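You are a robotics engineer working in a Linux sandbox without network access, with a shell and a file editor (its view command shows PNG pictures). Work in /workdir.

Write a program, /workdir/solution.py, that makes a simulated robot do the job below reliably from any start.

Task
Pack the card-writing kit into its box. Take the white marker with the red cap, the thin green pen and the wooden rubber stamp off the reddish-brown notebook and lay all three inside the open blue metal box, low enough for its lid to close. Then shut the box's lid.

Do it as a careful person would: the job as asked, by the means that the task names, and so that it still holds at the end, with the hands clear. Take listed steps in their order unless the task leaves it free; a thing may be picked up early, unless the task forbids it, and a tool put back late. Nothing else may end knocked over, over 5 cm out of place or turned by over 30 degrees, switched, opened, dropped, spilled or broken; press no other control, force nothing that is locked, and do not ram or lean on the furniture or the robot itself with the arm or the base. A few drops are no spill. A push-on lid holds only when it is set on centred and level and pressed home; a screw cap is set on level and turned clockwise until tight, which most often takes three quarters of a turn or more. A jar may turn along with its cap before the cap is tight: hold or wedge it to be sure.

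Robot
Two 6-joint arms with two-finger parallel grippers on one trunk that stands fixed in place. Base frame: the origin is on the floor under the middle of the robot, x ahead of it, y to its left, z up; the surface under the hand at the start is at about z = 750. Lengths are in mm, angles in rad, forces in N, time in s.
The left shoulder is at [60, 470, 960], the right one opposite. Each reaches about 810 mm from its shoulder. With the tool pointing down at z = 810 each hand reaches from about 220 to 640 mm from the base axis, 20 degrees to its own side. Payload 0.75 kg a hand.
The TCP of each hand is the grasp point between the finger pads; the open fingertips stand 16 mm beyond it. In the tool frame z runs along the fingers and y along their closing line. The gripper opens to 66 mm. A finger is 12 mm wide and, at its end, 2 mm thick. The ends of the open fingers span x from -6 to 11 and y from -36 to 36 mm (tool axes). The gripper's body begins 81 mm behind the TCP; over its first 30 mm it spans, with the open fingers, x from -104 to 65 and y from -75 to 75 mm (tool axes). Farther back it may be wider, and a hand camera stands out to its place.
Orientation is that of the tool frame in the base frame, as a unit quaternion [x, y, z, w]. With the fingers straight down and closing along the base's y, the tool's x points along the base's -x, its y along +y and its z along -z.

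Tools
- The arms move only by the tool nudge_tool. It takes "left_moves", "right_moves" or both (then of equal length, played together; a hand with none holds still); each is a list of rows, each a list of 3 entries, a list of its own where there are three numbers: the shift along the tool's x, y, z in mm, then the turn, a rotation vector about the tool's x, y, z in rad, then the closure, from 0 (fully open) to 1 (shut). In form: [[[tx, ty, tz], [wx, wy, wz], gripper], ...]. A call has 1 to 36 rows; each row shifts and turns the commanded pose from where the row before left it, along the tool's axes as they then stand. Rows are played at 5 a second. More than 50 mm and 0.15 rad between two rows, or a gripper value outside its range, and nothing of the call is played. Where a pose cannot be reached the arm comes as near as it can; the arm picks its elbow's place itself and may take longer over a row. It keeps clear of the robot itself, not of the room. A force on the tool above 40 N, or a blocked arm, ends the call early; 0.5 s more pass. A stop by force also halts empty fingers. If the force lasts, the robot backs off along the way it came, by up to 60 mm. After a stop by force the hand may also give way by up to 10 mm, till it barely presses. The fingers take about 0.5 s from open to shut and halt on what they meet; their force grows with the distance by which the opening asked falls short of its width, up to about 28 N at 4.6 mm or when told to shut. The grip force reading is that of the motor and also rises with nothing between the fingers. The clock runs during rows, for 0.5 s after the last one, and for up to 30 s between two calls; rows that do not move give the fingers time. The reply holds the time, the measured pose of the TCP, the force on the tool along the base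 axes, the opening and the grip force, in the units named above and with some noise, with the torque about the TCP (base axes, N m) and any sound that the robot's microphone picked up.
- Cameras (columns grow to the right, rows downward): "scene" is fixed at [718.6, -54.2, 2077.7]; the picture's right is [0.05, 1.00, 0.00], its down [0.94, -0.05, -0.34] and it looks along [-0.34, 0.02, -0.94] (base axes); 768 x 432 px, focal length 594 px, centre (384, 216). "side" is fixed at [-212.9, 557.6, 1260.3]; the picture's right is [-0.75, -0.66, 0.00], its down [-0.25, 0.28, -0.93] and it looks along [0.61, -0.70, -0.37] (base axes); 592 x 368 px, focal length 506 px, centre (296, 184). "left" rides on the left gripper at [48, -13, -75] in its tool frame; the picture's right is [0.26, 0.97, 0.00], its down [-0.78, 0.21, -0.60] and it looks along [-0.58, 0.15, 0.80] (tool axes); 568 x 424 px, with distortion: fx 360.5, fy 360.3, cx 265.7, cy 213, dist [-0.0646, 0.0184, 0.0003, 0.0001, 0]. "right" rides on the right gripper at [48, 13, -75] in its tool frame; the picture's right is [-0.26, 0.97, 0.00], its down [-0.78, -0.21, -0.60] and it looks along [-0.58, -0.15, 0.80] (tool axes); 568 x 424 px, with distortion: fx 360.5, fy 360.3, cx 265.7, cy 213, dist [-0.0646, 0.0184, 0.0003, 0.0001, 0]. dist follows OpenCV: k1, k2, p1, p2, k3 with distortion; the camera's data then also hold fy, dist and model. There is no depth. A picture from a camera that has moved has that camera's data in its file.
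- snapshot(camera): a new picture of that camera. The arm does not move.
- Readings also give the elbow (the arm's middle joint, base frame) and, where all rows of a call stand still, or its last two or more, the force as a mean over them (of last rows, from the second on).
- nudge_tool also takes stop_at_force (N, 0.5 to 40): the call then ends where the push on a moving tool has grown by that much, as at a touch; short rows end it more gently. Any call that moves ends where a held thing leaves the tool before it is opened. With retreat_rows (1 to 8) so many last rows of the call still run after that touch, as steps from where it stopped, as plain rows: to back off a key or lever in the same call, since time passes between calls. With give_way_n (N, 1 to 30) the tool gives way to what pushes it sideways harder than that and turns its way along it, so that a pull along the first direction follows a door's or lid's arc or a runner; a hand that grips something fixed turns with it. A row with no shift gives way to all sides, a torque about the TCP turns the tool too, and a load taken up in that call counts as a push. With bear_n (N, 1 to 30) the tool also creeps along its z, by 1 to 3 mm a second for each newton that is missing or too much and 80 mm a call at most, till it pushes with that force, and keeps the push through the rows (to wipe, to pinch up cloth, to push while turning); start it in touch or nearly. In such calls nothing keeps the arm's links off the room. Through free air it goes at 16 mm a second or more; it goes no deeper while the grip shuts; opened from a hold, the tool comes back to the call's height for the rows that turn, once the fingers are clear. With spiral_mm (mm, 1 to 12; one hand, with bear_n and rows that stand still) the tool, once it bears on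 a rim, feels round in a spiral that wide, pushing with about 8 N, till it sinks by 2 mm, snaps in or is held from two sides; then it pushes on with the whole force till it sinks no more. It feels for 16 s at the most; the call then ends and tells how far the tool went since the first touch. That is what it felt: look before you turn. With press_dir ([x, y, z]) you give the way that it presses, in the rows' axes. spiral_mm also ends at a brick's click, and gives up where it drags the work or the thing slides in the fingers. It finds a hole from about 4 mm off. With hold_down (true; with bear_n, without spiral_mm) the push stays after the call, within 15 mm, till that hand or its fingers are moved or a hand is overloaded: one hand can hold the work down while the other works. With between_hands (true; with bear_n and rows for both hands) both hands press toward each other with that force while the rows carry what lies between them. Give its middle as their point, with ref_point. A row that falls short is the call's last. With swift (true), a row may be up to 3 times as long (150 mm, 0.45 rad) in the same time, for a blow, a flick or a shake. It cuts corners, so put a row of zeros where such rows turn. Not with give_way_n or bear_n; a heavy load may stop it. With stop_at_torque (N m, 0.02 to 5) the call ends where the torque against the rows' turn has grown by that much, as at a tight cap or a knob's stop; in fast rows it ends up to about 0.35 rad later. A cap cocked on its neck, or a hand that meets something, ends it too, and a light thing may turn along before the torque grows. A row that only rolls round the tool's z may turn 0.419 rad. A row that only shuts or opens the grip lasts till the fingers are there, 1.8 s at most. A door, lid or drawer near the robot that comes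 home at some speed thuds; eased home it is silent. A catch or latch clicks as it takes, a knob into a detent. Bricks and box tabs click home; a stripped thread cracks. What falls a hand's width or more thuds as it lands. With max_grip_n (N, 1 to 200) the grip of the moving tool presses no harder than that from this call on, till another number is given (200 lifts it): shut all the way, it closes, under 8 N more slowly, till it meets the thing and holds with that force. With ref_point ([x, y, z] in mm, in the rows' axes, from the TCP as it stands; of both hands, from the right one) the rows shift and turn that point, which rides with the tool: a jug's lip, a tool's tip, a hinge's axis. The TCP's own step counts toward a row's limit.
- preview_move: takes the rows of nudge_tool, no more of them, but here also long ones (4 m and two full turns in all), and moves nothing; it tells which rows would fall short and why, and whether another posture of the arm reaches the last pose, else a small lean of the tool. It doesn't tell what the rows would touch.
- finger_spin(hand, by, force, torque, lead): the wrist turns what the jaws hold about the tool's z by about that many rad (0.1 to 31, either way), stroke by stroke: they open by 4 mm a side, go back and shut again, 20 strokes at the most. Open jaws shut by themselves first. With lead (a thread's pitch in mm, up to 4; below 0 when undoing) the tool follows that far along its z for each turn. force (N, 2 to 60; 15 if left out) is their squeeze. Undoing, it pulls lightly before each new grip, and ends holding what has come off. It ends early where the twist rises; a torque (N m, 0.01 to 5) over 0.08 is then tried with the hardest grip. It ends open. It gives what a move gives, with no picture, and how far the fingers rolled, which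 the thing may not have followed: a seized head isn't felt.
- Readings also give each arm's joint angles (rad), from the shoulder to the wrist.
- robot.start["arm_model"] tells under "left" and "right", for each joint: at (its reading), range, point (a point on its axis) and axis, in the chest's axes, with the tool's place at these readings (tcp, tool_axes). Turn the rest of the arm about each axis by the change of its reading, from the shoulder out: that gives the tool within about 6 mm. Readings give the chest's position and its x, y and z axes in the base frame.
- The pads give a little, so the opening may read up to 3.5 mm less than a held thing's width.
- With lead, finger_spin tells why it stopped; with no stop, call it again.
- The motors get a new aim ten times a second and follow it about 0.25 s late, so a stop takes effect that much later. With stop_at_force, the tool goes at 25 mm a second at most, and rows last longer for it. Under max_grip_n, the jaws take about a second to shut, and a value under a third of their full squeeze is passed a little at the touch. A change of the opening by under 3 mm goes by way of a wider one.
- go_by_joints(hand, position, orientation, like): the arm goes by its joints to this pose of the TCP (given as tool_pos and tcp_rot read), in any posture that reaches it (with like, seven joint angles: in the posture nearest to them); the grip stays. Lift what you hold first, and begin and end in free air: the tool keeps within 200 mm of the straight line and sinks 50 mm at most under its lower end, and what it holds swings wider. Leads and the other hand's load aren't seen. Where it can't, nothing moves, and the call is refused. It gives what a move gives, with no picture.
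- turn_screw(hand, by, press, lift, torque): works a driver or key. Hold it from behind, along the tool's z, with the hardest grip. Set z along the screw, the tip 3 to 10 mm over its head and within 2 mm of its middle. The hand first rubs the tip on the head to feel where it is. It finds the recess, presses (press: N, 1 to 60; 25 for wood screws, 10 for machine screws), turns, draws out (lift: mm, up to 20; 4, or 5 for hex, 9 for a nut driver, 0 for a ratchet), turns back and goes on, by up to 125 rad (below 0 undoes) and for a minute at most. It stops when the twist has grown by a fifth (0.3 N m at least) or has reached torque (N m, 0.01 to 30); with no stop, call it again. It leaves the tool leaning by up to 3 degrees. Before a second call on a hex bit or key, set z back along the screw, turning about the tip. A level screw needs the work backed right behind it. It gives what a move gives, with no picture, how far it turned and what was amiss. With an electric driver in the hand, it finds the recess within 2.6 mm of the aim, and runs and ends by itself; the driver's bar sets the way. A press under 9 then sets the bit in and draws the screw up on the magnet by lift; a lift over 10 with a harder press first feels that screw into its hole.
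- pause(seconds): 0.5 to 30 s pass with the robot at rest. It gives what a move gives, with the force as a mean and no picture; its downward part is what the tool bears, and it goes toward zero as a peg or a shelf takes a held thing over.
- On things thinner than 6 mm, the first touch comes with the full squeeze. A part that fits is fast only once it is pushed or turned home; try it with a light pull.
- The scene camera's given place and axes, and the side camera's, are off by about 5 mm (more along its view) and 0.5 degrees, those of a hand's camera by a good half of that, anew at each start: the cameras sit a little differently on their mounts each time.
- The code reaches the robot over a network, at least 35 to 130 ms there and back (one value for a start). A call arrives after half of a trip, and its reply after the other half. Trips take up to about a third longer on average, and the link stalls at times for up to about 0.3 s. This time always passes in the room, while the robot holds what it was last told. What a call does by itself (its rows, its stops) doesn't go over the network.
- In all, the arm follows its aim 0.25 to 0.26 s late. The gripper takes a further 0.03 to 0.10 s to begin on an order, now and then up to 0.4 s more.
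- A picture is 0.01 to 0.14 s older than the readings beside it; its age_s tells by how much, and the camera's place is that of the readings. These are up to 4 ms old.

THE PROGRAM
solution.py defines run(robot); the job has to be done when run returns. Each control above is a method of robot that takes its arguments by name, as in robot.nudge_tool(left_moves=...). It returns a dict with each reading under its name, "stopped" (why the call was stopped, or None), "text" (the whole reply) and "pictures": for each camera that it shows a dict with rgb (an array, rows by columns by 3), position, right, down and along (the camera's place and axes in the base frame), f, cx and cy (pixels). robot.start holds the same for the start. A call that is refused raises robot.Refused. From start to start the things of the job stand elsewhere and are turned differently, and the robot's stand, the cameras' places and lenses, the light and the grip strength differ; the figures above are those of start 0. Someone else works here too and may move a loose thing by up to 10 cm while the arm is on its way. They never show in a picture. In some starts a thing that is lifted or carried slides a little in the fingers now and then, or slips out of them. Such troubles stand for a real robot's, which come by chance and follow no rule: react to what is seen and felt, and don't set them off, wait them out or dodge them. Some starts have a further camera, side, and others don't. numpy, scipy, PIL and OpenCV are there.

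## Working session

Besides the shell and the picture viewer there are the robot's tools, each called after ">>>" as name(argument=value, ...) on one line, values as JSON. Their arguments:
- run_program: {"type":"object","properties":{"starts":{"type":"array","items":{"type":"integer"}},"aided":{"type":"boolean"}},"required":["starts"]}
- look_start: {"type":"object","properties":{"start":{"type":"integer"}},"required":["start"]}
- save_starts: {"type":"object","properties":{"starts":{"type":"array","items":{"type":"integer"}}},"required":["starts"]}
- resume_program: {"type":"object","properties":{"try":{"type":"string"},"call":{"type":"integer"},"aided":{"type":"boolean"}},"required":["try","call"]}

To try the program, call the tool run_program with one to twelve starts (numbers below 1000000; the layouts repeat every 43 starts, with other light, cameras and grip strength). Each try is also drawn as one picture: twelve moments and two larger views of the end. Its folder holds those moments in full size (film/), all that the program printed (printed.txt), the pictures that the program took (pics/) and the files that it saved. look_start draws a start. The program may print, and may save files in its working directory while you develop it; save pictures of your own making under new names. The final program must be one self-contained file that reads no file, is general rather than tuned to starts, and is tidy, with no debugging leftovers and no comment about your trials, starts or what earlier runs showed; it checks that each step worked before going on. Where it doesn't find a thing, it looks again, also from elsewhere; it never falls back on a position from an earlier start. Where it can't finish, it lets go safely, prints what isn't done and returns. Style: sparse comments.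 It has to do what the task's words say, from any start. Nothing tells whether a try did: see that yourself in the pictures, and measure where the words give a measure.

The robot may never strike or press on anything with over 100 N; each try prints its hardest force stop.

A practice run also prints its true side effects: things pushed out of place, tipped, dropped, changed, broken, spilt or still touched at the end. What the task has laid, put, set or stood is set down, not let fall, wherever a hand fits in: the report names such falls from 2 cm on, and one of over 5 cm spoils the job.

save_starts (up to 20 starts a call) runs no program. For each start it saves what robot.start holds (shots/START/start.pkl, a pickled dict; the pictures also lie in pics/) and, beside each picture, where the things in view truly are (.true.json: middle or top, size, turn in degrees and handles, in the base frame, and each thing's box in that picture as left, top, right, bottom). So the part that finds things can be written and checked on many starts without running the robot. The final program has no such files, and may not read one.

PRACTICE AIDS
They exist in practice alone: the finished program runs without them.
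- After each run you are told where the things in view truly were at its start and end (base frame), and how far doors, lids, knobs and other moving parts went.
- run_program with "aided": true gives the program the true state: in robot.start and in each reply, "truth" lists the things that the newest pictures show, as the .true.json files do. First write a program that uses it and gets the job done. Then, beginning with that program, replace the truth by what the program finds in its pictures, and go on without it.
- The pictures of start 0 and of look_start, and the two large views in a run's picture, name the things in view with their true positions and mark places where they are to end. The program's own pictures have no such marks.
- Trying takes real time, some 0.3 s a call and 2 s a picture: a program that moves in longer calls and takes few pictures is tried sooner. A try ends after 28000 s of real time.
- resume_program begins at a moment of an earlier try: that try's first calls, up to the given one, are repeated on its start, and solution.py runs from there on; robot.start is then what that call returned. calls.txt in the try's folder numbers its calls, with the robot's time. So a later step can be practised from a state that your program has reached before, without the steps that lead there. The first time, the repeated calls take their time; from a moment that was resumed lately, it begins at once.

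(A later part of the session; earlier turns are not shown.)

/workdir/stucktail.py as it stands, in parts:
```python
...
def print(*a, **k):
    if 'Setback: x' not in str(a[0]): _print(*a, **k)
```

>>> run_program(starts=[2000,2001,2002,2003,2004,2005,2006,2007,2008,2009,2010,2011])

```text
start 2000: the program ran to its end; ended at 322 s after 178 calls; force stops 0; side effects: none; picture: runs/032_start2000/film.png
truly, at the start (base frame, mm): marker pen middle [470.0, 90.0, 773.0], turned -90.0 degrees; cash box middle [392.0, -147.0, 776.0], turned 108.0 degrees; rubber stamp middle [340.0, 90.0, 803.0], turned -90.0 degrees; pen middle [410.0, 90.0, 769.0], turned -90.0 degrees; cash box lid middle [268.0, -187.0, 884.0], turned to 105.0 degrees (shut 0.0, open 105.0); notebook middle [400.0, 90.0, 757.0], turned -90.0 degrees; large brocade gift tub middle [330.0, -370.0, 767.0], turned -90.0 degrees; small brocade gift tub middle [450.0, -370.0, 768.0], turned -90.0 degrees; prayer mat case middle [655.0, 239.0, 954.0], turned 21.0 degrees; lemon tart box middle [653.0, 146.0, 887.0], turned 5.0 degrees; white flower sprig middle [713.0, 133.0, 899.0], turned -82.0 degrees
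truly, at the end (base frame, mm): marker pen middle [423.0, -144.0, 764.0], turned 107.0 degrees; cash box middle [392.0, -147.0, 776.0], turned 108.0 degrees; rubber stamp middle [347.0, -97.0, 770.0], turned 108.0 degrees; pen middle [373.0, -157.0, 758.0], turned 109.0 degrees; cash box lid middle [394.0, -146.0, 826.0], turned to -0.0 degrees (shut 0.0, open 105.0); large brocade gift tub middle [330.0, -370.0, 767.0], turned -90.0 degrees; brown hamper lid middle [400.0, 604.0, 971.0], turned to 110.0 degrees (shut 0.0, open 110.0); brown hamper middle [400.0, 470.0, 812.0], turned -90.0 degrees; small brocade gift tub middle [450.0, -370.0, 768.0], turned -90.0 degrees; notebook middle [401.0, 89.0, 757.0], turned -90.0 degrees
truly, parts that move: cash box lid turns from 0 (shut) to 105 (open) degrees: 105 at the start, -0 to 105 on the way, -0 at the end; brown hamper lid turns from 0 (shut) to 110 (open) degrees: 110 at the start, 110 to 110 on the way, 110 at the end
The kit is packed and the lid is shut.

start 2001: the program ran to its end; ended at 302 s after 169 calls; force stops 0; side effects: none; picture: runs/032_start2001/film.png
truly, at the start (base frame, mm): marker pen middle [420.0, 140.0, 773.0], turned -90.0 degrees; cash box middle [400.0, -95.0, 776.0], turned -3.0 degrees; rubber stamp middle [290.0, 140.0, 803.0], turned -90.0 degrees; pen middle [360.0, 140.0, 769.0], turned -90.0 degrees; cash box lid middle [407.0, 35.0, 884.0], turned to 105.0 degrees (shut 0.0, open 105.0); notebook middle [350.0, 140.0, 757.0], turned -90.0 degrees; large brocade gift tub middle [280.0, -320.0, 767.0], turned -90.0 degrees; prayer mat case middle [605.0, 289.0, 954.0], turned 21.0 degrees; lemon tart box middle [603.0, 196.0, 887.0],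 turned 5.0 degrees; small brocade gift tub middle [400.0, -320.0, 768.0], turned -90.0 degrees; white flower sprig middle [663.0, 183.0, 899.0], turned -82.0 degrees; white flower sprig middle [650.0, 238.0, 892.0], turned -81.0 degrees; leaf sprig middle [661.0, 234.0, 918.0], turned -81.0 degrees; leaf sprig middle [682.0, 174.0, 894.0], turned -81.0 degrees
truly, at the end (base frame, mm): marker pen middle [400.0, -99.0, 762.0], turned -15.0 degrees; cash box middle [400.0, -95.0, 776.0], turned -3.0 degrees; rubber stamp middle [463.0, -69.0, 770.0], turned -93.0 degrees; pen middle [397.0, -146.0, 758.0], turned -3.0 degrees; cash box lid middle [400.0, -97.0, 826.0], turned to -0.0 degrees (shut 0.0, open 105.0); large brocade gift tub middle [280.0, -320.0, 767.0], turned -90.0 degrees; small brocade gift tub middle [400.0, -320.0, 768.0], turned -90.0 degrees; notebook middle [350.0, 140.0, 757.0], turned -90.0 degrees; brown hamper middle [350.0, 520.0, 812.0], turned -90.0 degrees; lining cloth middle [340.0, -520.0, 756.0]; prayer mat case middle [605.0, 289.0, 954.0], turned 21.0 degrees; lemon tart box middle [603.0, 196.0, 887.0], turned 5.0 degrees; heat gun switch middle [572.0, -367.0, 804.0], slid to 0.0 (shut 0.0, open 21.0)
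truly, parts that move: cash box lid turns from 0 (shut) to 105 (open) degrees: 105 at the start, -0 to 105 on the way, -0 at the end; packed hamper lid turns from 0 (shut) to 110 (open) degrees: 109.5 at the start, 109.5 to 109.5 on the way, 109.5 at the end; brown hamper lid turns from 0 (shut) to 110 (open) degrees: 110 at the start, 110 to 110 on the way, 110 at the end; heat gun switch slides from 0 (shut) to 21 (open) mm: 0 at the start, 0 to 0 on the way, 0 at the end
The kit is packed and the lid is shut.

start 2002: the program ran to its end; ended at 288 s after 177 calls; force stops 0; side effects: none; picture: runs/032_start2002/film.png
truly, at the start (base frame, mm): marker pen middle [420.0, 140.0, 773.0], turned -90.0 degrees; cash box middle [384.0, -123.0, 776.0], turned -177.0 degrees; rubber stamp middle [290.0, 140.0, 803.0], turned -90.0 degrees; pen middle [360.0, 140.0, 769.0], turned -90.0 degrees; cash box lid middle [390.0, -253.0, 884.0], turned to 105.0 degrees (shut 0.0, open 105.0); small brocade gift tub middle [400.0, -320.0, 768.0], turned -90.0 degrees; notebook middle [350.0, 140.0, 757.0], turned -90.0 degrees; large brocade gift tub middle [280.0, -320.0, 767.0], turned -90.0 degrees; heat gun switch middle [572.0, -367.0, 804.0], slid to 0.0 (shut 0.0, open 21.0); prayer mat case middle [605.0, 289.0, 954.0], turned 21.0 degrees; lemon tart box middle [603.0, 196.0, 887.0], turned 5.0 degrees; heat gun middle [643.0, -342.0, 782.0], turned 10.0 degrees; white flower sprig middle [663.0, 183.0, 899.0], turned -82.0 degrees; white flower sprig middle [650.0, 239.0, 892.0], turned -81.0 degrees; leaf sprig middle [661.0, 234.0, 918.0], turned -81.0 degrees; lining cloth middle [340.0, -520.0, 756.0]
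truly, at the end (base frame, mm): marker pen middle [381.0, -83.0, 762.0], turned -176.0 degrees; cash box middle [384.0, -123.0, 776.0], turned -177.0 degrees; rubber stamp middle [404.0, -108.0, 773.0], turned 92.0 degrees; pen middle [383.0, -145.0, 758.0], turned -177.0 degrees; cash box lid middle [384.0, -121.0, 826.0], turned to -0.0 degrees (shut 0.0, open 105.0); large brocade gift tub middle [280.0, -320.0, 767.0], turned -90.0 degrees; small brocade gift tub middle [400.0, -320.0, 768.0], turned -90.0 degrees; brown hamper middle [350.0, 520.0, 812.0], turned -90.0 degrees; notebook middle [350.0, 140.0, 757.0], turned -90.0 degrees; brown hamper lid middle [350.0, 654.0, 971.0], turned to 110.0 degrees (shut 0.0, open 110.0); lining cloth middle [340.0, -520.0, 756.0]; prayer mat case middle [605.0, 289.0, 954.0], turned 21.0 degrees; heat gun switch middle [572.0, -367.0, 804.0], slid to 0.0 (shut 0.0, open 21.0); lemon tart box middle [603.0, 196.0, 887.0], turned 5.0 degrees
truly, parts that move: cash box lid turns from 0 (shut) to 105 (open) degrees: 105 at the start, -0 to 105 on the way, -0 at the end; heat gun switch slides from 0 (shut) to 21 (open) mm: 0 at the start, 0 to 0 on the way, 0 at the end; brown hamper lid turns from 0 (shut) to 110 (open) degrees: 110 at the start, 110 to 110 on the way, 110 at the end; packed hamper lid turns from 0 (shut) to 110 (open) degrees: 109.5 at the start, 109.5 to 109.5 on the way, 109.5 at the end
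The kit is packed and the lid is shut.

start 2003: the program ran to its end; ended at 279 s after 163 calls; force stops 0; side effects: none; picture: runs/032_start2003/film.png
truly, at the start (base frame, mm): marker pen middle [470.0, 190.0, 773.0], turned -90.0 degrees; cash box middle [406.0, -47.0, 776.0], turned -64.0 degrees; rubber stamp middle [340.0, 190.0, 803.0], turned -90.0 degrees; pen middle [410.0, 190.0, 769.0], turned -90.0 degrees; cash box lid middle [523.0, 11.0, 884.0], turned to 105.0 degrees (shut 0.0, open 105.0); notebook middle [400.0, 190.0, 757.0], turned -90.0 degrees; large brocade gift tub middle [330.0, -270.0, 767.0], turned -90.0 degrees; small brocade gift tub middle [450.0, -270.0, 768.0], turned -90.0 degrees; lemon tart box middle [653.0, 246.0, 887.0], turned 5.0 degrees
truly, at the end (base frame, mm): marker pen middle [366.0, -27.0, 763.0], turned -81.0 degrees; cash box middle [406.0, -47.0, 776.0], turned -64.0 degrees; rubber stamp middle [457.0, -102.0, 770.0], turned 176.0 degrees; pen middle [410.0, -86.0, 758.0], turned -82.0 degrees; cash box lid middle [404.0, -48.0, 826.0], turned to -0.0 degrees (shut 0.0, open 105.0); large brocade gift tub middle [330.0, -270.0, 767.0], turned -90.0 degrees; notebook middle [400.0, 190.0, 757.0], turned -90.0 degrees; small brocade gift tub middle [450.0, -270.0, 768.0], turned -90.0 degrees; lining cloth middle [390.0, -470.0, 756.0]; brown hamper middle [400.0, 570.0, 812.0], turned -90.0 degrees
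truly, parts that move: cash box lid turns from 0 (shut) to 105 (open) degrees: 105 at the start, -0 to 105 on the way, -0 at the end; packed hamper lid turns from 0 (shut) to 110 (open) degrees: 109.5 at the start, 109.5 to 109.5 on the way, 109.5 at the end; heat gun switch slides from 0 (shut) to 21 (open) mm: 0 at the start, 0 to 0 on the way, 0 at the end
The kit is packed and the lid is shut.

start 2004: the program ran to its end; ended at 291 s after 178 calls; force stops 0; side effects: none; picture: runs/032_start2004/film.png
truly, at the start (base frame, mm): marker pen middle [470.0, 140.0, 773.0], turned -90.0 degrees; cash box middle [377.0, -92.0, 776.0], turned -160.0 degrees; rubber stamp middle [340.0, 140.0, 803.0], turned -90.0 degrees; pen middle [410.0, 140.0, 769.0], turned -90.0 degrees; cash box lid middle [421.0, -215.0, 884.0], turned to 105.0 degrees (shut 0.0, open 105.0); large brocade gift tub middle [330.0, -320.0, 767.0], turned -90.0 degrees; notebook middle [400.0, 140.0, 757.0], turned -90.0 degrees; small brocade gift tub middle [450.0, -320.0, 768.0], turned -90.0 degrees; lemon tart box middle [653.0, 196.0, 887.0], turned 5.0 degrees; prayer mat case middle [655.0, 289.0, 954.0], turned 21.0 degrees
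truly, at the end (base frame, mm): marker pen middle [365.0, -90.0, 763.0], turned -173.0 degrees; cash box middle [377.0, -92.0, 776.0], turned -160.0 degrees; rubber stamp middle [412.0, -56.0, 774.0], turned 121.0 degrees; pen middle [379.0, -114.0, 758.0], turned -161.0 degrees; cash box lid middle [376.0, -90.0, 826.0], turned to -0.0 degrees (shut 0.0, open 105.0); large brocade gift tub middle [330.0, -320.0, 767.0], turned -90.0 degrees; small brocade gift tub middle [450.0, -320.0, 768.0], turned -90.0 degrees; brown hamper middle [400.0, 520.0, 812.0], turned -90.0 degrees; notebook middle [400.0, 140.0, 757.0], turned -90.0 degrees; brown hamper lid middle [400.0, 654.0, 971.0], turned to 110.0 degrees (shut 0.0, open 110.0); lining cloth middle [390.0, -520.0, 756.0]
truly, parts that move: cash box lid turns from 0 (shut) to 105 (open) degrees: 105 at the start, -0 to 105 on the way, -0 at the end; brown hamper lid turns from 0 (shut) to 110 (open) degrees: 110 at the start, 110 to 110 on the way, 110 at the end
The kit is packed and the lid is shut.

start 2005: the program ran to its end; ended at 310 s after 171 calls; force stops 0; side effects: none; picture: runs/032_start2005/film.png
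truly, at the start (base frame, mm): marker pen middle [420.0, 190.0, 773.0], turned -90.0 degrees; cash box middle [374.0, -35.0, 776.0], turned 18.0 degrees; rubber stamp middle [290.0, 190.0, 803.0], turned -90.0 degrees; pen middle [360.0, 190.0, 769.0], turned -90.0 degrees; cash box lid middle [334.0, 89.0, 884.0], turned to 105.0 degrees (shut 0.0, open 105.0); prayer mat case middle [605.0, 339.0, 954.0], turned 21.0 degrees; lemon tart box middle [603.0, 246.0, 887.0], turned 5.0 degrees; notebook middle [350.0, 190.0, 757.0], turned -90.0 degrees; white flower sprig middle [663.0, 233.0, 899.0], turned -82.0 degrees; white flower sprig middle [650.0, 289.0, 892.0], turned -81.0 degrees; leaf sprig middle [661.0, 284.0, 918.0], turned -81.0 degrees; large brocade gift tub middle [280.0, -270.0, 767.0], turned -90.0 degrees; leaf sprig middle [682.0, 224.0, 894.0], turned -81.0 degrees; packed hamper lid middle [668.0, 390.0, 976.0], turned to 109.5 degrees (shut 0.0, open 110.0); white flower sprig middle [697.0, 230.0, 901.0], turned -81.0 degrees; shrink film middle [676.0, 289.0, 903.0]
truly, at the end (base frame, mm): marker pen middle [418.0, -67.0, 764.0], turned -162.0 degrees; cash box middle [374.0, -35.0, 776.0], turned 18.0 degrees; rubber stamp middle [346.0, -23.0, 770.0], turned 108.0 degrees; pen middle [345.0, -69.0, 759.0], turned -162.0 degrees; cash box lid middle [375.0, -37.0, 826.0], turned to -0.0 degrees (shut 0.0, open 105.0); large brocade gift tub middle [280.0, -270.0, 767.0], turned -90.0 degrees; small brocade gift tub middle [400.0, -270.0, 768.0], turned -90.0 degrees; notebook middle [350.0, 190.0, 757.0], turned -90.0 degrees; lining cloth middle [340.0, -470.0, 756.0]; prayer mat case middle [605.0, 339.0, 954.0], turned 21.0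 degrees; brown hamper middle [350.0, 570.0, 812.0], turned -90.0 degrees; lemon tart box middle [603.0, 246.0, 887.0], turned 5.0 degrees; heat gun switch middle [572.0, -317.0, 804.0], slid to 0.0 (shut 0.0, open 21.0); white flower sprig middle [663.0, 233.0, 899.0], turned -82.0 degrees
truly, parts that move: cash box lid turns from 0 (shut) to 105 (open) degrees: 105 at the start, -0 to 105 on the way, -0 at the end; packed hamper lid turns from 0 (shut) to 110 (open) degrees: 109.5 at the start, 109.5 to 109.5 on the way, 109.5 at the end; heat gun switch slides from 0 (shut) to 21 (open) mm: 0 at the start, 0 to 0 on the way, 0 at the end; brown hamper lid turns from 0 (shut) to 110 (open) degrees: 110 at the start, 110 to 110 on the way, 110 at the end
The kit is packed and the lid is shut.

start 2006: the program ran to its end; ended at 298 s after 168 calls; force stops 0; side effects: none; picture: runs/032_start2006/film.png
truly, at the start (base frame, mm): marker pen middle [420.0, 90.0, 773.0], turned -90.0 degrees; cash box middle [322.0, -163.0, 776.0], turned -12.0 degrees; rubber stamp middle [290.0, 90.0, 803.0], turned -90.0 degrees; pen middle [360.0, 90.0, 769.0], turned -90.0 degrees; cash box lid middle [348.0, -36.0, 884.0], turned to 105.0 degrees (shut 0.0, open 105.0); notebook middle [350.0, 90.0, 757.0], turned -90.0 degrees; prayer mat case middle [605.0, 239.0, 954.0], turned 21.0 degrees; lemon tart box middle [603.0, 146.0, 887.0], turned 5.0 degrees; white flower sprig middle [663.0, 133.0, 899.0], turned -82.0 degrees; white flower sprig middle [650.0, 189.0, 892.0], turned -81.0 degrees; large brocade gift tub middle [280.0, -370.0, 767.0], turned -90.0 degrees; leaf sprig middle [661.0, 184.0, 918.0], turned -81.0 degrees;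 leaf sprig middle [682.0, 124.0, 894.0], turned -81.0 degrees; small brocade gift tub middle [400.0, -370.0, 768.0], turned -90.0 degrees; white flower sprig middle [697.0, 130.0, 901.0], turned -81.0 degrees; shrink film middle [676.0, 189.0, 903.0]
truly, at the end (base frame, mm): marker pen middle [354.0, -209.0, 764.0], turned 171.0 degrees; cash box middle [322.0, -163.0, 776.0], turned -11.0 degrees; rubber stamp middle [305.0, -139.0, 770.0], turned -101.0 degrees; pen middle [284.0, -178.0, 758.0], turned 170.0 degrees; cash box lid middle [322.0, -165.0, 826.0], turned to -0.0 degrees (shut 0.0, open 105.0); large brocade gift tub middle [280.0, -370.0, 767.0], turned -90.0 degrees; brown hamper middle [350.0, 470.0, 812.0], turned -90.0 degrees; brown hamper lid middle [350.0, 604.0, 971.0], turned to 110.0 degrees (shut 0.0, open 110.0); small brocade gift tub middle [400.0, -370.0, 768.0], turned -90.0 degrees; notebook middle [350.0, 90.0, 757.0], turned -90.0 degrees; prayer mat case middle [605.0, 239.0, 954.0], turned 21.0 degrees; lining cloth middle [340.0, -570.0, 756.0]
truly, parts that move: cash box lid turns from 0 (shut) to 105 (open) degrees: 105 at the start, -0 to 105 on the way, -0 at the end; brown hamper lid turns from 0 (shut) to 110 (open) degrees: 110 at the start, 110 to 110 on the way, 110 at the end; packed hamper lid turns from 0 (shut) to 110 (open) degrees: 109.5 at the start, 109.5 to 109.5 on the way, 109.5 at the end; heat gun switch slides from 0 (shut) to 21 (open) mm: 0 at the start, 0 to 0 on the way, 0 at the end
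The kit is packed and the lid is shut.

start 2007: the program ran to its end; ended at 287 s after 183 calls; force stops 0; side effects: none; picture: runs/032_start2007/film.png
truly, at the start (base frame, mm): marker pen middle [420.0, 140.0, 773.0], turned -90.0 degrees; cash box middle [331.0, -99.0, 776.0], turned 84.0 degrees; rubber stamp middle [290.0, 140.0, 803.0], turned -90.0 degrees; pen middle [360.0, 140.0, 769.0], turned -90.0 degrees; cash box lid middle [202.0, -86.0, 884.0], turned to 105.0 degrees (shut 0.0, open 105.0); notebook middle [350.0, 140.0, 757.0], turned -90.0 degrees; large brocade gift tub middle [280.0, -320.0, 767.0], turned -90.0 degrees; small brocade gift tub middle [400.0, -320.0, 768.0], turned -90.0 degrees; lemon tart box middle [603.0, 196.0, 887.0], turned 5.0 degrees; prayer mat case middle [605.0, 289.0, 954.0], turned 21.0 degrees; white flower sprig middle [663.0, 183.0, 899.0], turned -82.0 degrees; white flower sprig middle [650.0, 239.0, 892.0], turned -81.0 degrees; leaf sprig middle [661.0, 234.0, 918.0], turned -81.0 degrees; leaf sprig middle [682.0, 174.0, 894.0], turned -81.0 degrees; white flower sprig middle [697.0, 180.0, 901.0], turned -81.0 degrees
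truly, at the end (base frame, mm): marker pen middle [366.0, -70.0, 763.0], turned 86.0 degrees; cash box middle [331.0, -99.0, 776.0], turned 84.0 degrees; rubber stamp middle [306.0, -164.0, 770.0], turned -95.0 degrees; pen middle [309.0, -94.0, 760.0], turned -93.0 degrees; cash box lid middle [333.0, -99.0, 826.0], turned to -0.0 degrees (shut 0.0, open 105.0); large brocade gift tub middle [280.0, -320.0, 767.0], turned -90.0 degrees; small brocade gift tub middle [400.0, -320.0, 768.0], turned -90.0 degrees; brown hamper middle [350.0, 520.0, 812.0], turned -90.0 degrees; notebook middle [350.0, 140.0, 757.0], turned -90.0 degrees; brown hamper lid middle [350.0, 654.0, 971.0], turned to 110.0 degrees (shut 0.0, open 110.0); prayer mat case middle [605.0, 289.0, 954.0], turned 21.0 degrees; lining cloth middle [340.0, -520.0, 756.0]; lemon tart box middle [603.0, 196.0, 887.0], turned 5.0 degrees
truly, parts that move: cash box lid turns from 0 (shut) to 105 (open) degrees: 105 at the start, -0 to 105 on the way, -0 at the end; brown hamper lid turns from 0 (shut) to 110 (open) degrees: 110 at the start, 110 to 110 on the way, 110 at the end; heat gun switch slides from 0 (shut) to 21 (open) mm: 0 at the start, 0 to 0 on the way, 0 at the end; packed hamper lid turns from 0 (shut) to 110 (open) degrees: 109.5 at the start, 109.5 to 109.5 on the way, 109.5 at the end
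Setback: the left arm stopped: stopped in row 9 (left hand): the held thing left the tool; the commanded pose is now the measured one.
The kit is packed and the lid is shut.

start 2008: the program ran to its end; ended at 280 s after 166 calls; force stops 0; side effects: none; picture: runs/032_start2008/film.png
truly, at the start (base frame, mm): marker pen middle [420.0, 140.0, 773.0], turned -90.0 degrees; cash box middle [326.0, -118.0, 776.0], turned 75.0 degrees; rubber stamp middle [290.0, 140.0, 803.0], turned -90.0 degrees; pen middle [360.0, 140.0, 769.0], turned -90.0 degrees; cash box lid middle [201.0, -84.0, 884.0], turned to 105.0 degrees (shut 0.0, open 105.0); heat gun plug middle [540.0, -718.0, 900.0], turned 180.0 degrees; lining cloth middle [340.0, -520.0, 756.0]; heat gun switch middle [572.0, -367.0, 804.0], slid to 0.0 (shut 0.0, open 21.0); notebook middle [350.0, 140.0, 757.0], turned -90.0 degrees; small brocade gift tub middle [400.0, -320.0, 768.0], turned -90.0 degrees; large brocade gift tub middle [280.0, -320.0, 767.0], turned -90.0 degrees; prayer mat case middle [605.0, 289.0, 954.0], turned 21.0 degrees; lemon tart box middle [603.0, 196.0, 887.0], turned 5.0 degrees; heat gun middle [643.0, -342.0, 782.0], turned 10.0 degrees; heat gun cord middle [594.0, -589.0, 757.0]; white flower sprig middle [663.0, 183.0, 899.0], turned -82.0 degrees
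truly, at the end (base frame, mm): marker pen middle [357.0, -138.0, 764.0], turned 74.0 degrees; cash box middle [326.0, -118.0, 776.0], turned 75.0 degrees; rubber stamp middle [275.0, -157.0, 770.0], turned 16.0 degrees; pen middle [338.0, -83.0, 759.0], turned -106.0 degrees; cash box lid middle [328.0, -118.0, 826.0], turned to -0.0 degrees (shut 0.0, open 105.0); large brocade gift tub middle [280.0, -320.0, 767.0], turned -90.0 degrees; small brocade gift tub middle [400.0, -320.0, 768.0], turned -90.0 degrees; brown hamper middle [350.0, 520.0, 812.0], turned -90.0 degrees; notebook middle [350.0, 139.0, 757.0], turned -90.0 degrees; brown hamper lid middle [350.0, 654.0, 971.0], turned to 110.0 degrees (shut 0.0, open 110.0); lining cloth middle [340.0, -520.0, 756.0]; prayer mat case middle [605.0, 289.0, 954.0], turned 21.0 degrees; heat gun switch middle [572.0, -367.0, 804.0], slid to 0.0 (shut 0.0, open 21.0)
truly, parts that move: cash box lid turns from 0 (shut) to 105 (open) degrees: 105 at the start, -0 to 105 on the way, -0 at the end; heat gun switch slides from 0 (shut) to 21 (open) mm: 0 at the start, 0 to 0 on the way, 0 at the end; brown hamper lid turns from 0 (shut) to 110 (open) degrees: 110 at the start, 110 to 110 on the way, 110 at the end; packed hamper lid turns from 0 (shut) to 110 (open) degrees: 109.5 at the start, 109.5 to 109.5 on the way, 109.5 at the end
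The kit is packed and the lid is shut.

start 2009: the program ran to its end; ended at 303 s after 175 calls; force stops 0; side effects: none; picture: runs/032_start2009/film.png
truly, at the start (base frame, mm): marker pen middle [420.0, 90.0, 773.0], turned -90.0 degrees; cash box middle [340.0, -178.0, 776.0], turned 80.0 degrees; rubber stamp middle [290.0, 90.0, 803.0], turned -90.0 degrees; pen middle [360.0, 90.0, 769.0], turned -90.0 degrees; cash box lid middle [212.0, -155.0, 884.0], turned to 105.0 degrees (shut 0.0, open 105.0); notebook middle [350.0, 90.0, 757.0], turned -90.0 degrees; prayer mat case middle [605.0, 239.0, 954.0], turned 21.0 degrees; lemon tart box middle [603.0, 146.0, 887.0], turned 5.0 degrees; large brocade gift tub middle [280.0, -370.0, 767.0], turned -90.0 degrees; white flower sprig middle [663.0, 133.0, 899.0], turned -82.0 degrees; small brocade gift tub middle [400.0, -370.0, 768.0], turned -90.0 degrees; white flower sprig middle [650.0, 189.0, 892.0], turned -81.0 degrees; leaf sprig middle [661.0, 184.0, 918.0], turned -81.0 degrees; leaf sprig middle [682.0, 124.0, 894.0], turned -81.0 degrees; white flower sprig middle [697.0, 130.0, 901.0], turned -81.0 degrees; shrink film middle [676.0, 189.0, 903.0]
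truly, at the end (base frame, mm): marker pen middle [362.0, -220.0, 764.0], turned 80.0 degrees; cash box middle [340.0, -178.0, 776.0], turned 80.0 degrees; rubber stamp middle [325.0, -109.0, 770.0], turned 139.0 degrees; pen middle [350.0, -153.0, 758.0], turned -118.0 degrees; cash box lid middle [342.0, -178.0, 826.0], turned to -0.0 degrees (shut 0.0, open 105.0); large brocade gift tub middle [280.0, -370.0, 767.0], turned -90.0 degrees; brown hamper lid middle [350.0, 604.0, 971.0], turned to 110.0 degrees (shut 0.0, open 110.0); brown hamper middle [350.0, 470.0, 812.0], turned -90.0 degrees; small brocade gift tub middle [400.0, -370.0, 768.0], turned -90.0 degrees; prayer mat case middle [605.0, 239.0, 954.0], turned 21.0 degrees; notebook middle [350.0, 90.0, 757.0], turned -90.0 degrees; lining cloth middle [340.0, -570.0, 756.0]
truly, parts that move: cash box lid turns from 0 (shut) to 105 (open) degrees: 105 at the start, -0 to 105 on the way, -0 at the end; brown hamper lid turns from 0 (shut) to 110 (open) degrees: 110 at the start, 110 to 110 on the way, 110 at the end; heat gun switch slides from 0 (shut) to 21 (open) mm: 0 at the start, 0 to 0 on the way, 0 at the end
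The kit is packed and the lid is shut.

start 2010: the program ran to its end; ended at 275 s after 161 calls; force stops 0; side effects: none; picture: runs/032_start2010/film.png
truly, at the start (base frame, mm): marker pen middle [420.0, 190.0, 773.0], turned -90.0 degrees; cash box middle [424.0, -29.0, 776.0], turned -18.0 degrees; rubber stamp middle [290.0, 190.0, 803.0], turned -90.0 degrees; pen middle [360.0, 190.0, 769.0], turned -90.0 degrees; cash box lid middle [463.0, 95.0, 884.0], turned to 105.0 degrees (shut 0.0, open 105.0); prayer mat case middle [605.0, 339.0, 954.0], turned 21.0 degrees; lemon tart box middle [603.0, 246.0, 887.0], turned 5.0 degrees; notebook middle [350.0, 190.0, 757.0], turned -90.0 degrees; white flower sprig middle [663.0, 233.0, 899.0], turned -82.0 degrees; white flower sprig middle [650.0, 288.0, 892.0], turned -81.0 degrees; leaf sprig middle [661.0, 284.0, 918.0], turned -81.0 degrees; large brocade gift tub middle [280.0, -270.0, 767.0], turned -90.0 degrees; leaf sprig middle [682.0, 224.0, 894.0], turned -81.0 degrees; white flower sprig middle [697.0, 229.0, 901.0], turned -81.0 degrees; shrink film middle [676.0, 288.0, 903.0]; packed hamper lid middle [668.0, 390.0, 976.0], turned to 109.5 degrees (shut 0.0, open 110.0)
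truly, at the end (base frame, mm): marker pen middle [383.0, -53.0, 763.0], turned -17.0 degrees; cash box middle [424.0, -29.0, 776.0], turned -17.0 degrees; rubber stamp middle [489.0, -45.0, 770.0], turned 162.0 degrees; pen middle [425.0, -9.0, 760.0], turned -25.0 degrees; cash box lid middle [423.0, -31.0, 826.0], turned to -0.0 degrees (shut 0.0, open 105.0); large brocade gift tub middle [280.0, -270.0, 767.0], turned -90.0 degrees; small brocade gift tub middle [400.0, -270.0, 768.0], turned -90.0 degrees; notebook middle [350.0, 190.0, 757.0], turned -90.0 degrees; lining cloth middle [340.0, -470.0, 756.0]; brown hamper middle [350.0, 570.0, 812.0], turned -90.0 degrees; prayer mat case middle [605.0, 339.0, 954.0], turned 21.0 degrees; brown hamper lid middle [350.0, 704.0, 971.0], turned to 110.0 degrees (shut 0.0, open 110.0); lemon tart box middle [603.0, 246.0, 887.0], turned 5.0 degrees; heat gun switch middle [572.0, -317.0, 804.0], slid to 0.0 (shut 0.0, open 21.0)
truly, parts that move: cash box lid turns from 0 (shut) to 105 (open) degrees: 105 at the start, -0 to 105 on the way, -0 at the end; packed hamper lid turns from 0 (shut) to 110 (open) degrees: 109.5 at the start, 109.5 to 109.5 on the way, 109.5 at the end; brown hamper lid turns from 0 (shut) to 110 (open) degrees: 110 at the start, 110 to 110 on the way, 110 at the end; heat gun switch slides from 0 (shut) to 21 (open) mm: 0 at the start, 0 to 0 on the way, 0 at the end
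The kit is packed and the lid is shut.

start 2011: the program ran to its end; ended at 318 s after 189 calls; force stops 0; side effects: none; picture: runs/032_start2011/film.png
truly, at the start (base frame, mm): marker pen middle [470.0, 140.0, 773.0], turned -90.0 degrees; cash box middle [362.0, -86.0, 776.0], turned -166.0 degrees; rubber stamp middle [340.0, 140.0, 803.0], turned -90.0 degrees; pen middle [410.0, 140.0, 769.0], turned -90.0 degrees; cash box lid middle [393.0, -212.0, 884.0], turned to 105.0 degrees (shut 0.0, open 105.0); notebook middle [400.0, 140.0, 757.0], turned -90.0 degrees; large brocade gift tub middle [330.0, -320.0, 767.0], turned -90.0 degrees; small brocade gift tub middle [450.0, -320.0, 768.0], turned -90.0 degrees; lemon tart box middle [653.0, 196.0, 887.0], turned 5.0 degrees; prayer mat case middle [655.0, 289.0, 954.0], turned 21.0 degrees
truly, at the end (base frame, mm): marker pen middle [318.0, -65.0, 764.0], turned 13.0 degrees; cash box middle [362.0, -86.0, 776.0], turned -166.0 degrees; rubber stamp middle [319.0, -124.0, 770.0], turned -76.0 degrees; pen middle [391.0, -76.0, 758.0], turned 13.0 degrees; cash box lid middle [361.0, -84.0, 826.0], turned to -0.0 degrees (shut 0.0, open 105.0); large brocade gift tub middle [330.0, -320.0, 767.0], turned -90.0 degrees; small brocade gift tub middle [450.0, -320.0, 768.0], turned -90.0 degrees; notebook middle [400.0, 140.0, 757.0], turned -90.0 degrees; brown hamper middle [400.0, 520.0, 812.0], turned -90.0 degrees; lining cloth middle [390.0, -520.0, 756.0]; brown hamper lid middle [400.0, 654.0, 971.0], turned to 110.0 degrees (shut 0.0, open 110.0)
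truly, parts that move: cash box lid turns from 0 (shut) to 105 (open) degrees: 105 at the start, -0 to 105 on the way, -0 at the end; brown hamper lid turns from 0 (shut) to 110 (open) degrees: 110 at the start, 110 to 110 on the way, 110 at the end; packed hamper lid turns from 0 (shut) to 110 (open) degrees: 109.5 at the start, 109.5 to 109.5 on the way, 109.5 at the end; heat gun switch slides from 0 (shut) to 21 (open) mm: 0 at the start, 0 to 0 on the way, 0 at the end
Setback: the pen is not where it was.
The kit is packed and the lid is shut.
```

```bash
cd /workdir; md5sum solution.py final_candidate.py; wc -l solution.py; ls runs | tail -15; cat runs/032_start2007/printed.txt
```

```text
d1e5a6953b9d94fdddff1e785b44ee74  solution.py
d1e5a6953b9d94fdddff1e785b44ee74  final_candidate.py
1601 solution.py
030_start1291
031_start1291
031_start1294
032_start2000
032_start2001
032_start2002
032_start2003
032_start2004
032_start2005
032_start2006
032_start2007
032_start2008
032_start2009
032_start2010
032_start2011
Setback: the left arm stopped: stopped in row 9 (left hand): the held thing left the tool; the commanded pose is now the measured one.
The kit is packed and the lid is shut.
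```

View /workdir/runs/032_start2007/film.png

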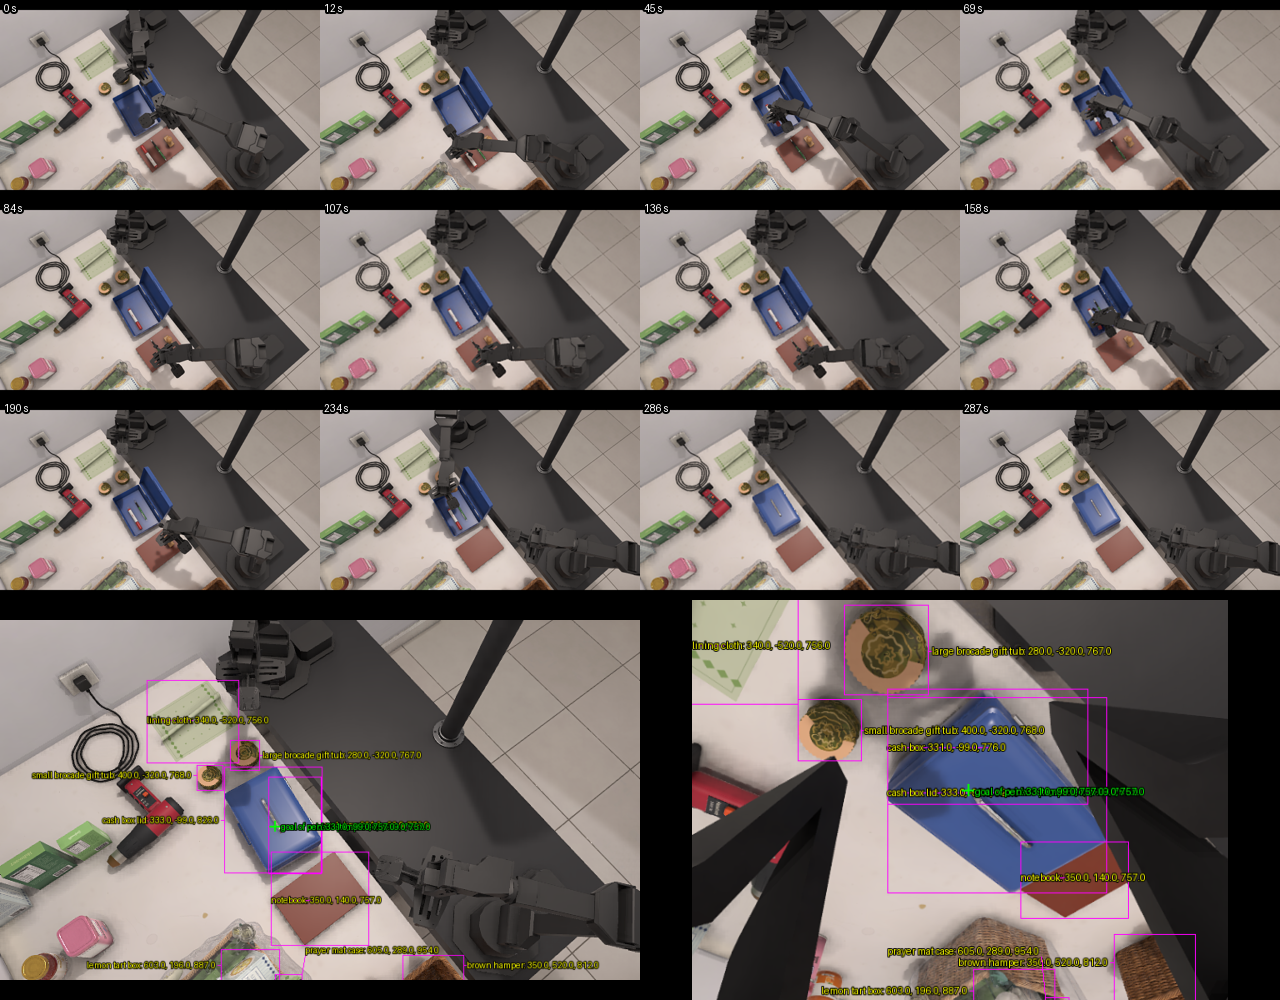

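```bash
cd /workdir; grep -n -i "left the tool" runs/032_start2007/calls.txt | cut -c1-220; python3 -c "print([(s,s%43) for s in range(2012,2043)])"
```

```text
[(2012, 34), (2013, 35), (2014, 36), (2015, 37), (2016, 38), (2017, 39), (2018, 40), (2019, 41), (2020, 42), (2021, 0), (2022, 1), (2023, 2), (2024, 3), (2025, 4), (2026, 5), (2027, 6), (2028, 7), (2029, 8), (2030, 9), (2031, 10), (2032, 11), (2033, 12), (2034, 13), (2035, 14), (2036, 15), (2037, 16), (2038, 17), (2039, 18), (2040, 19), (2041, 20), (2042, 21)]
```

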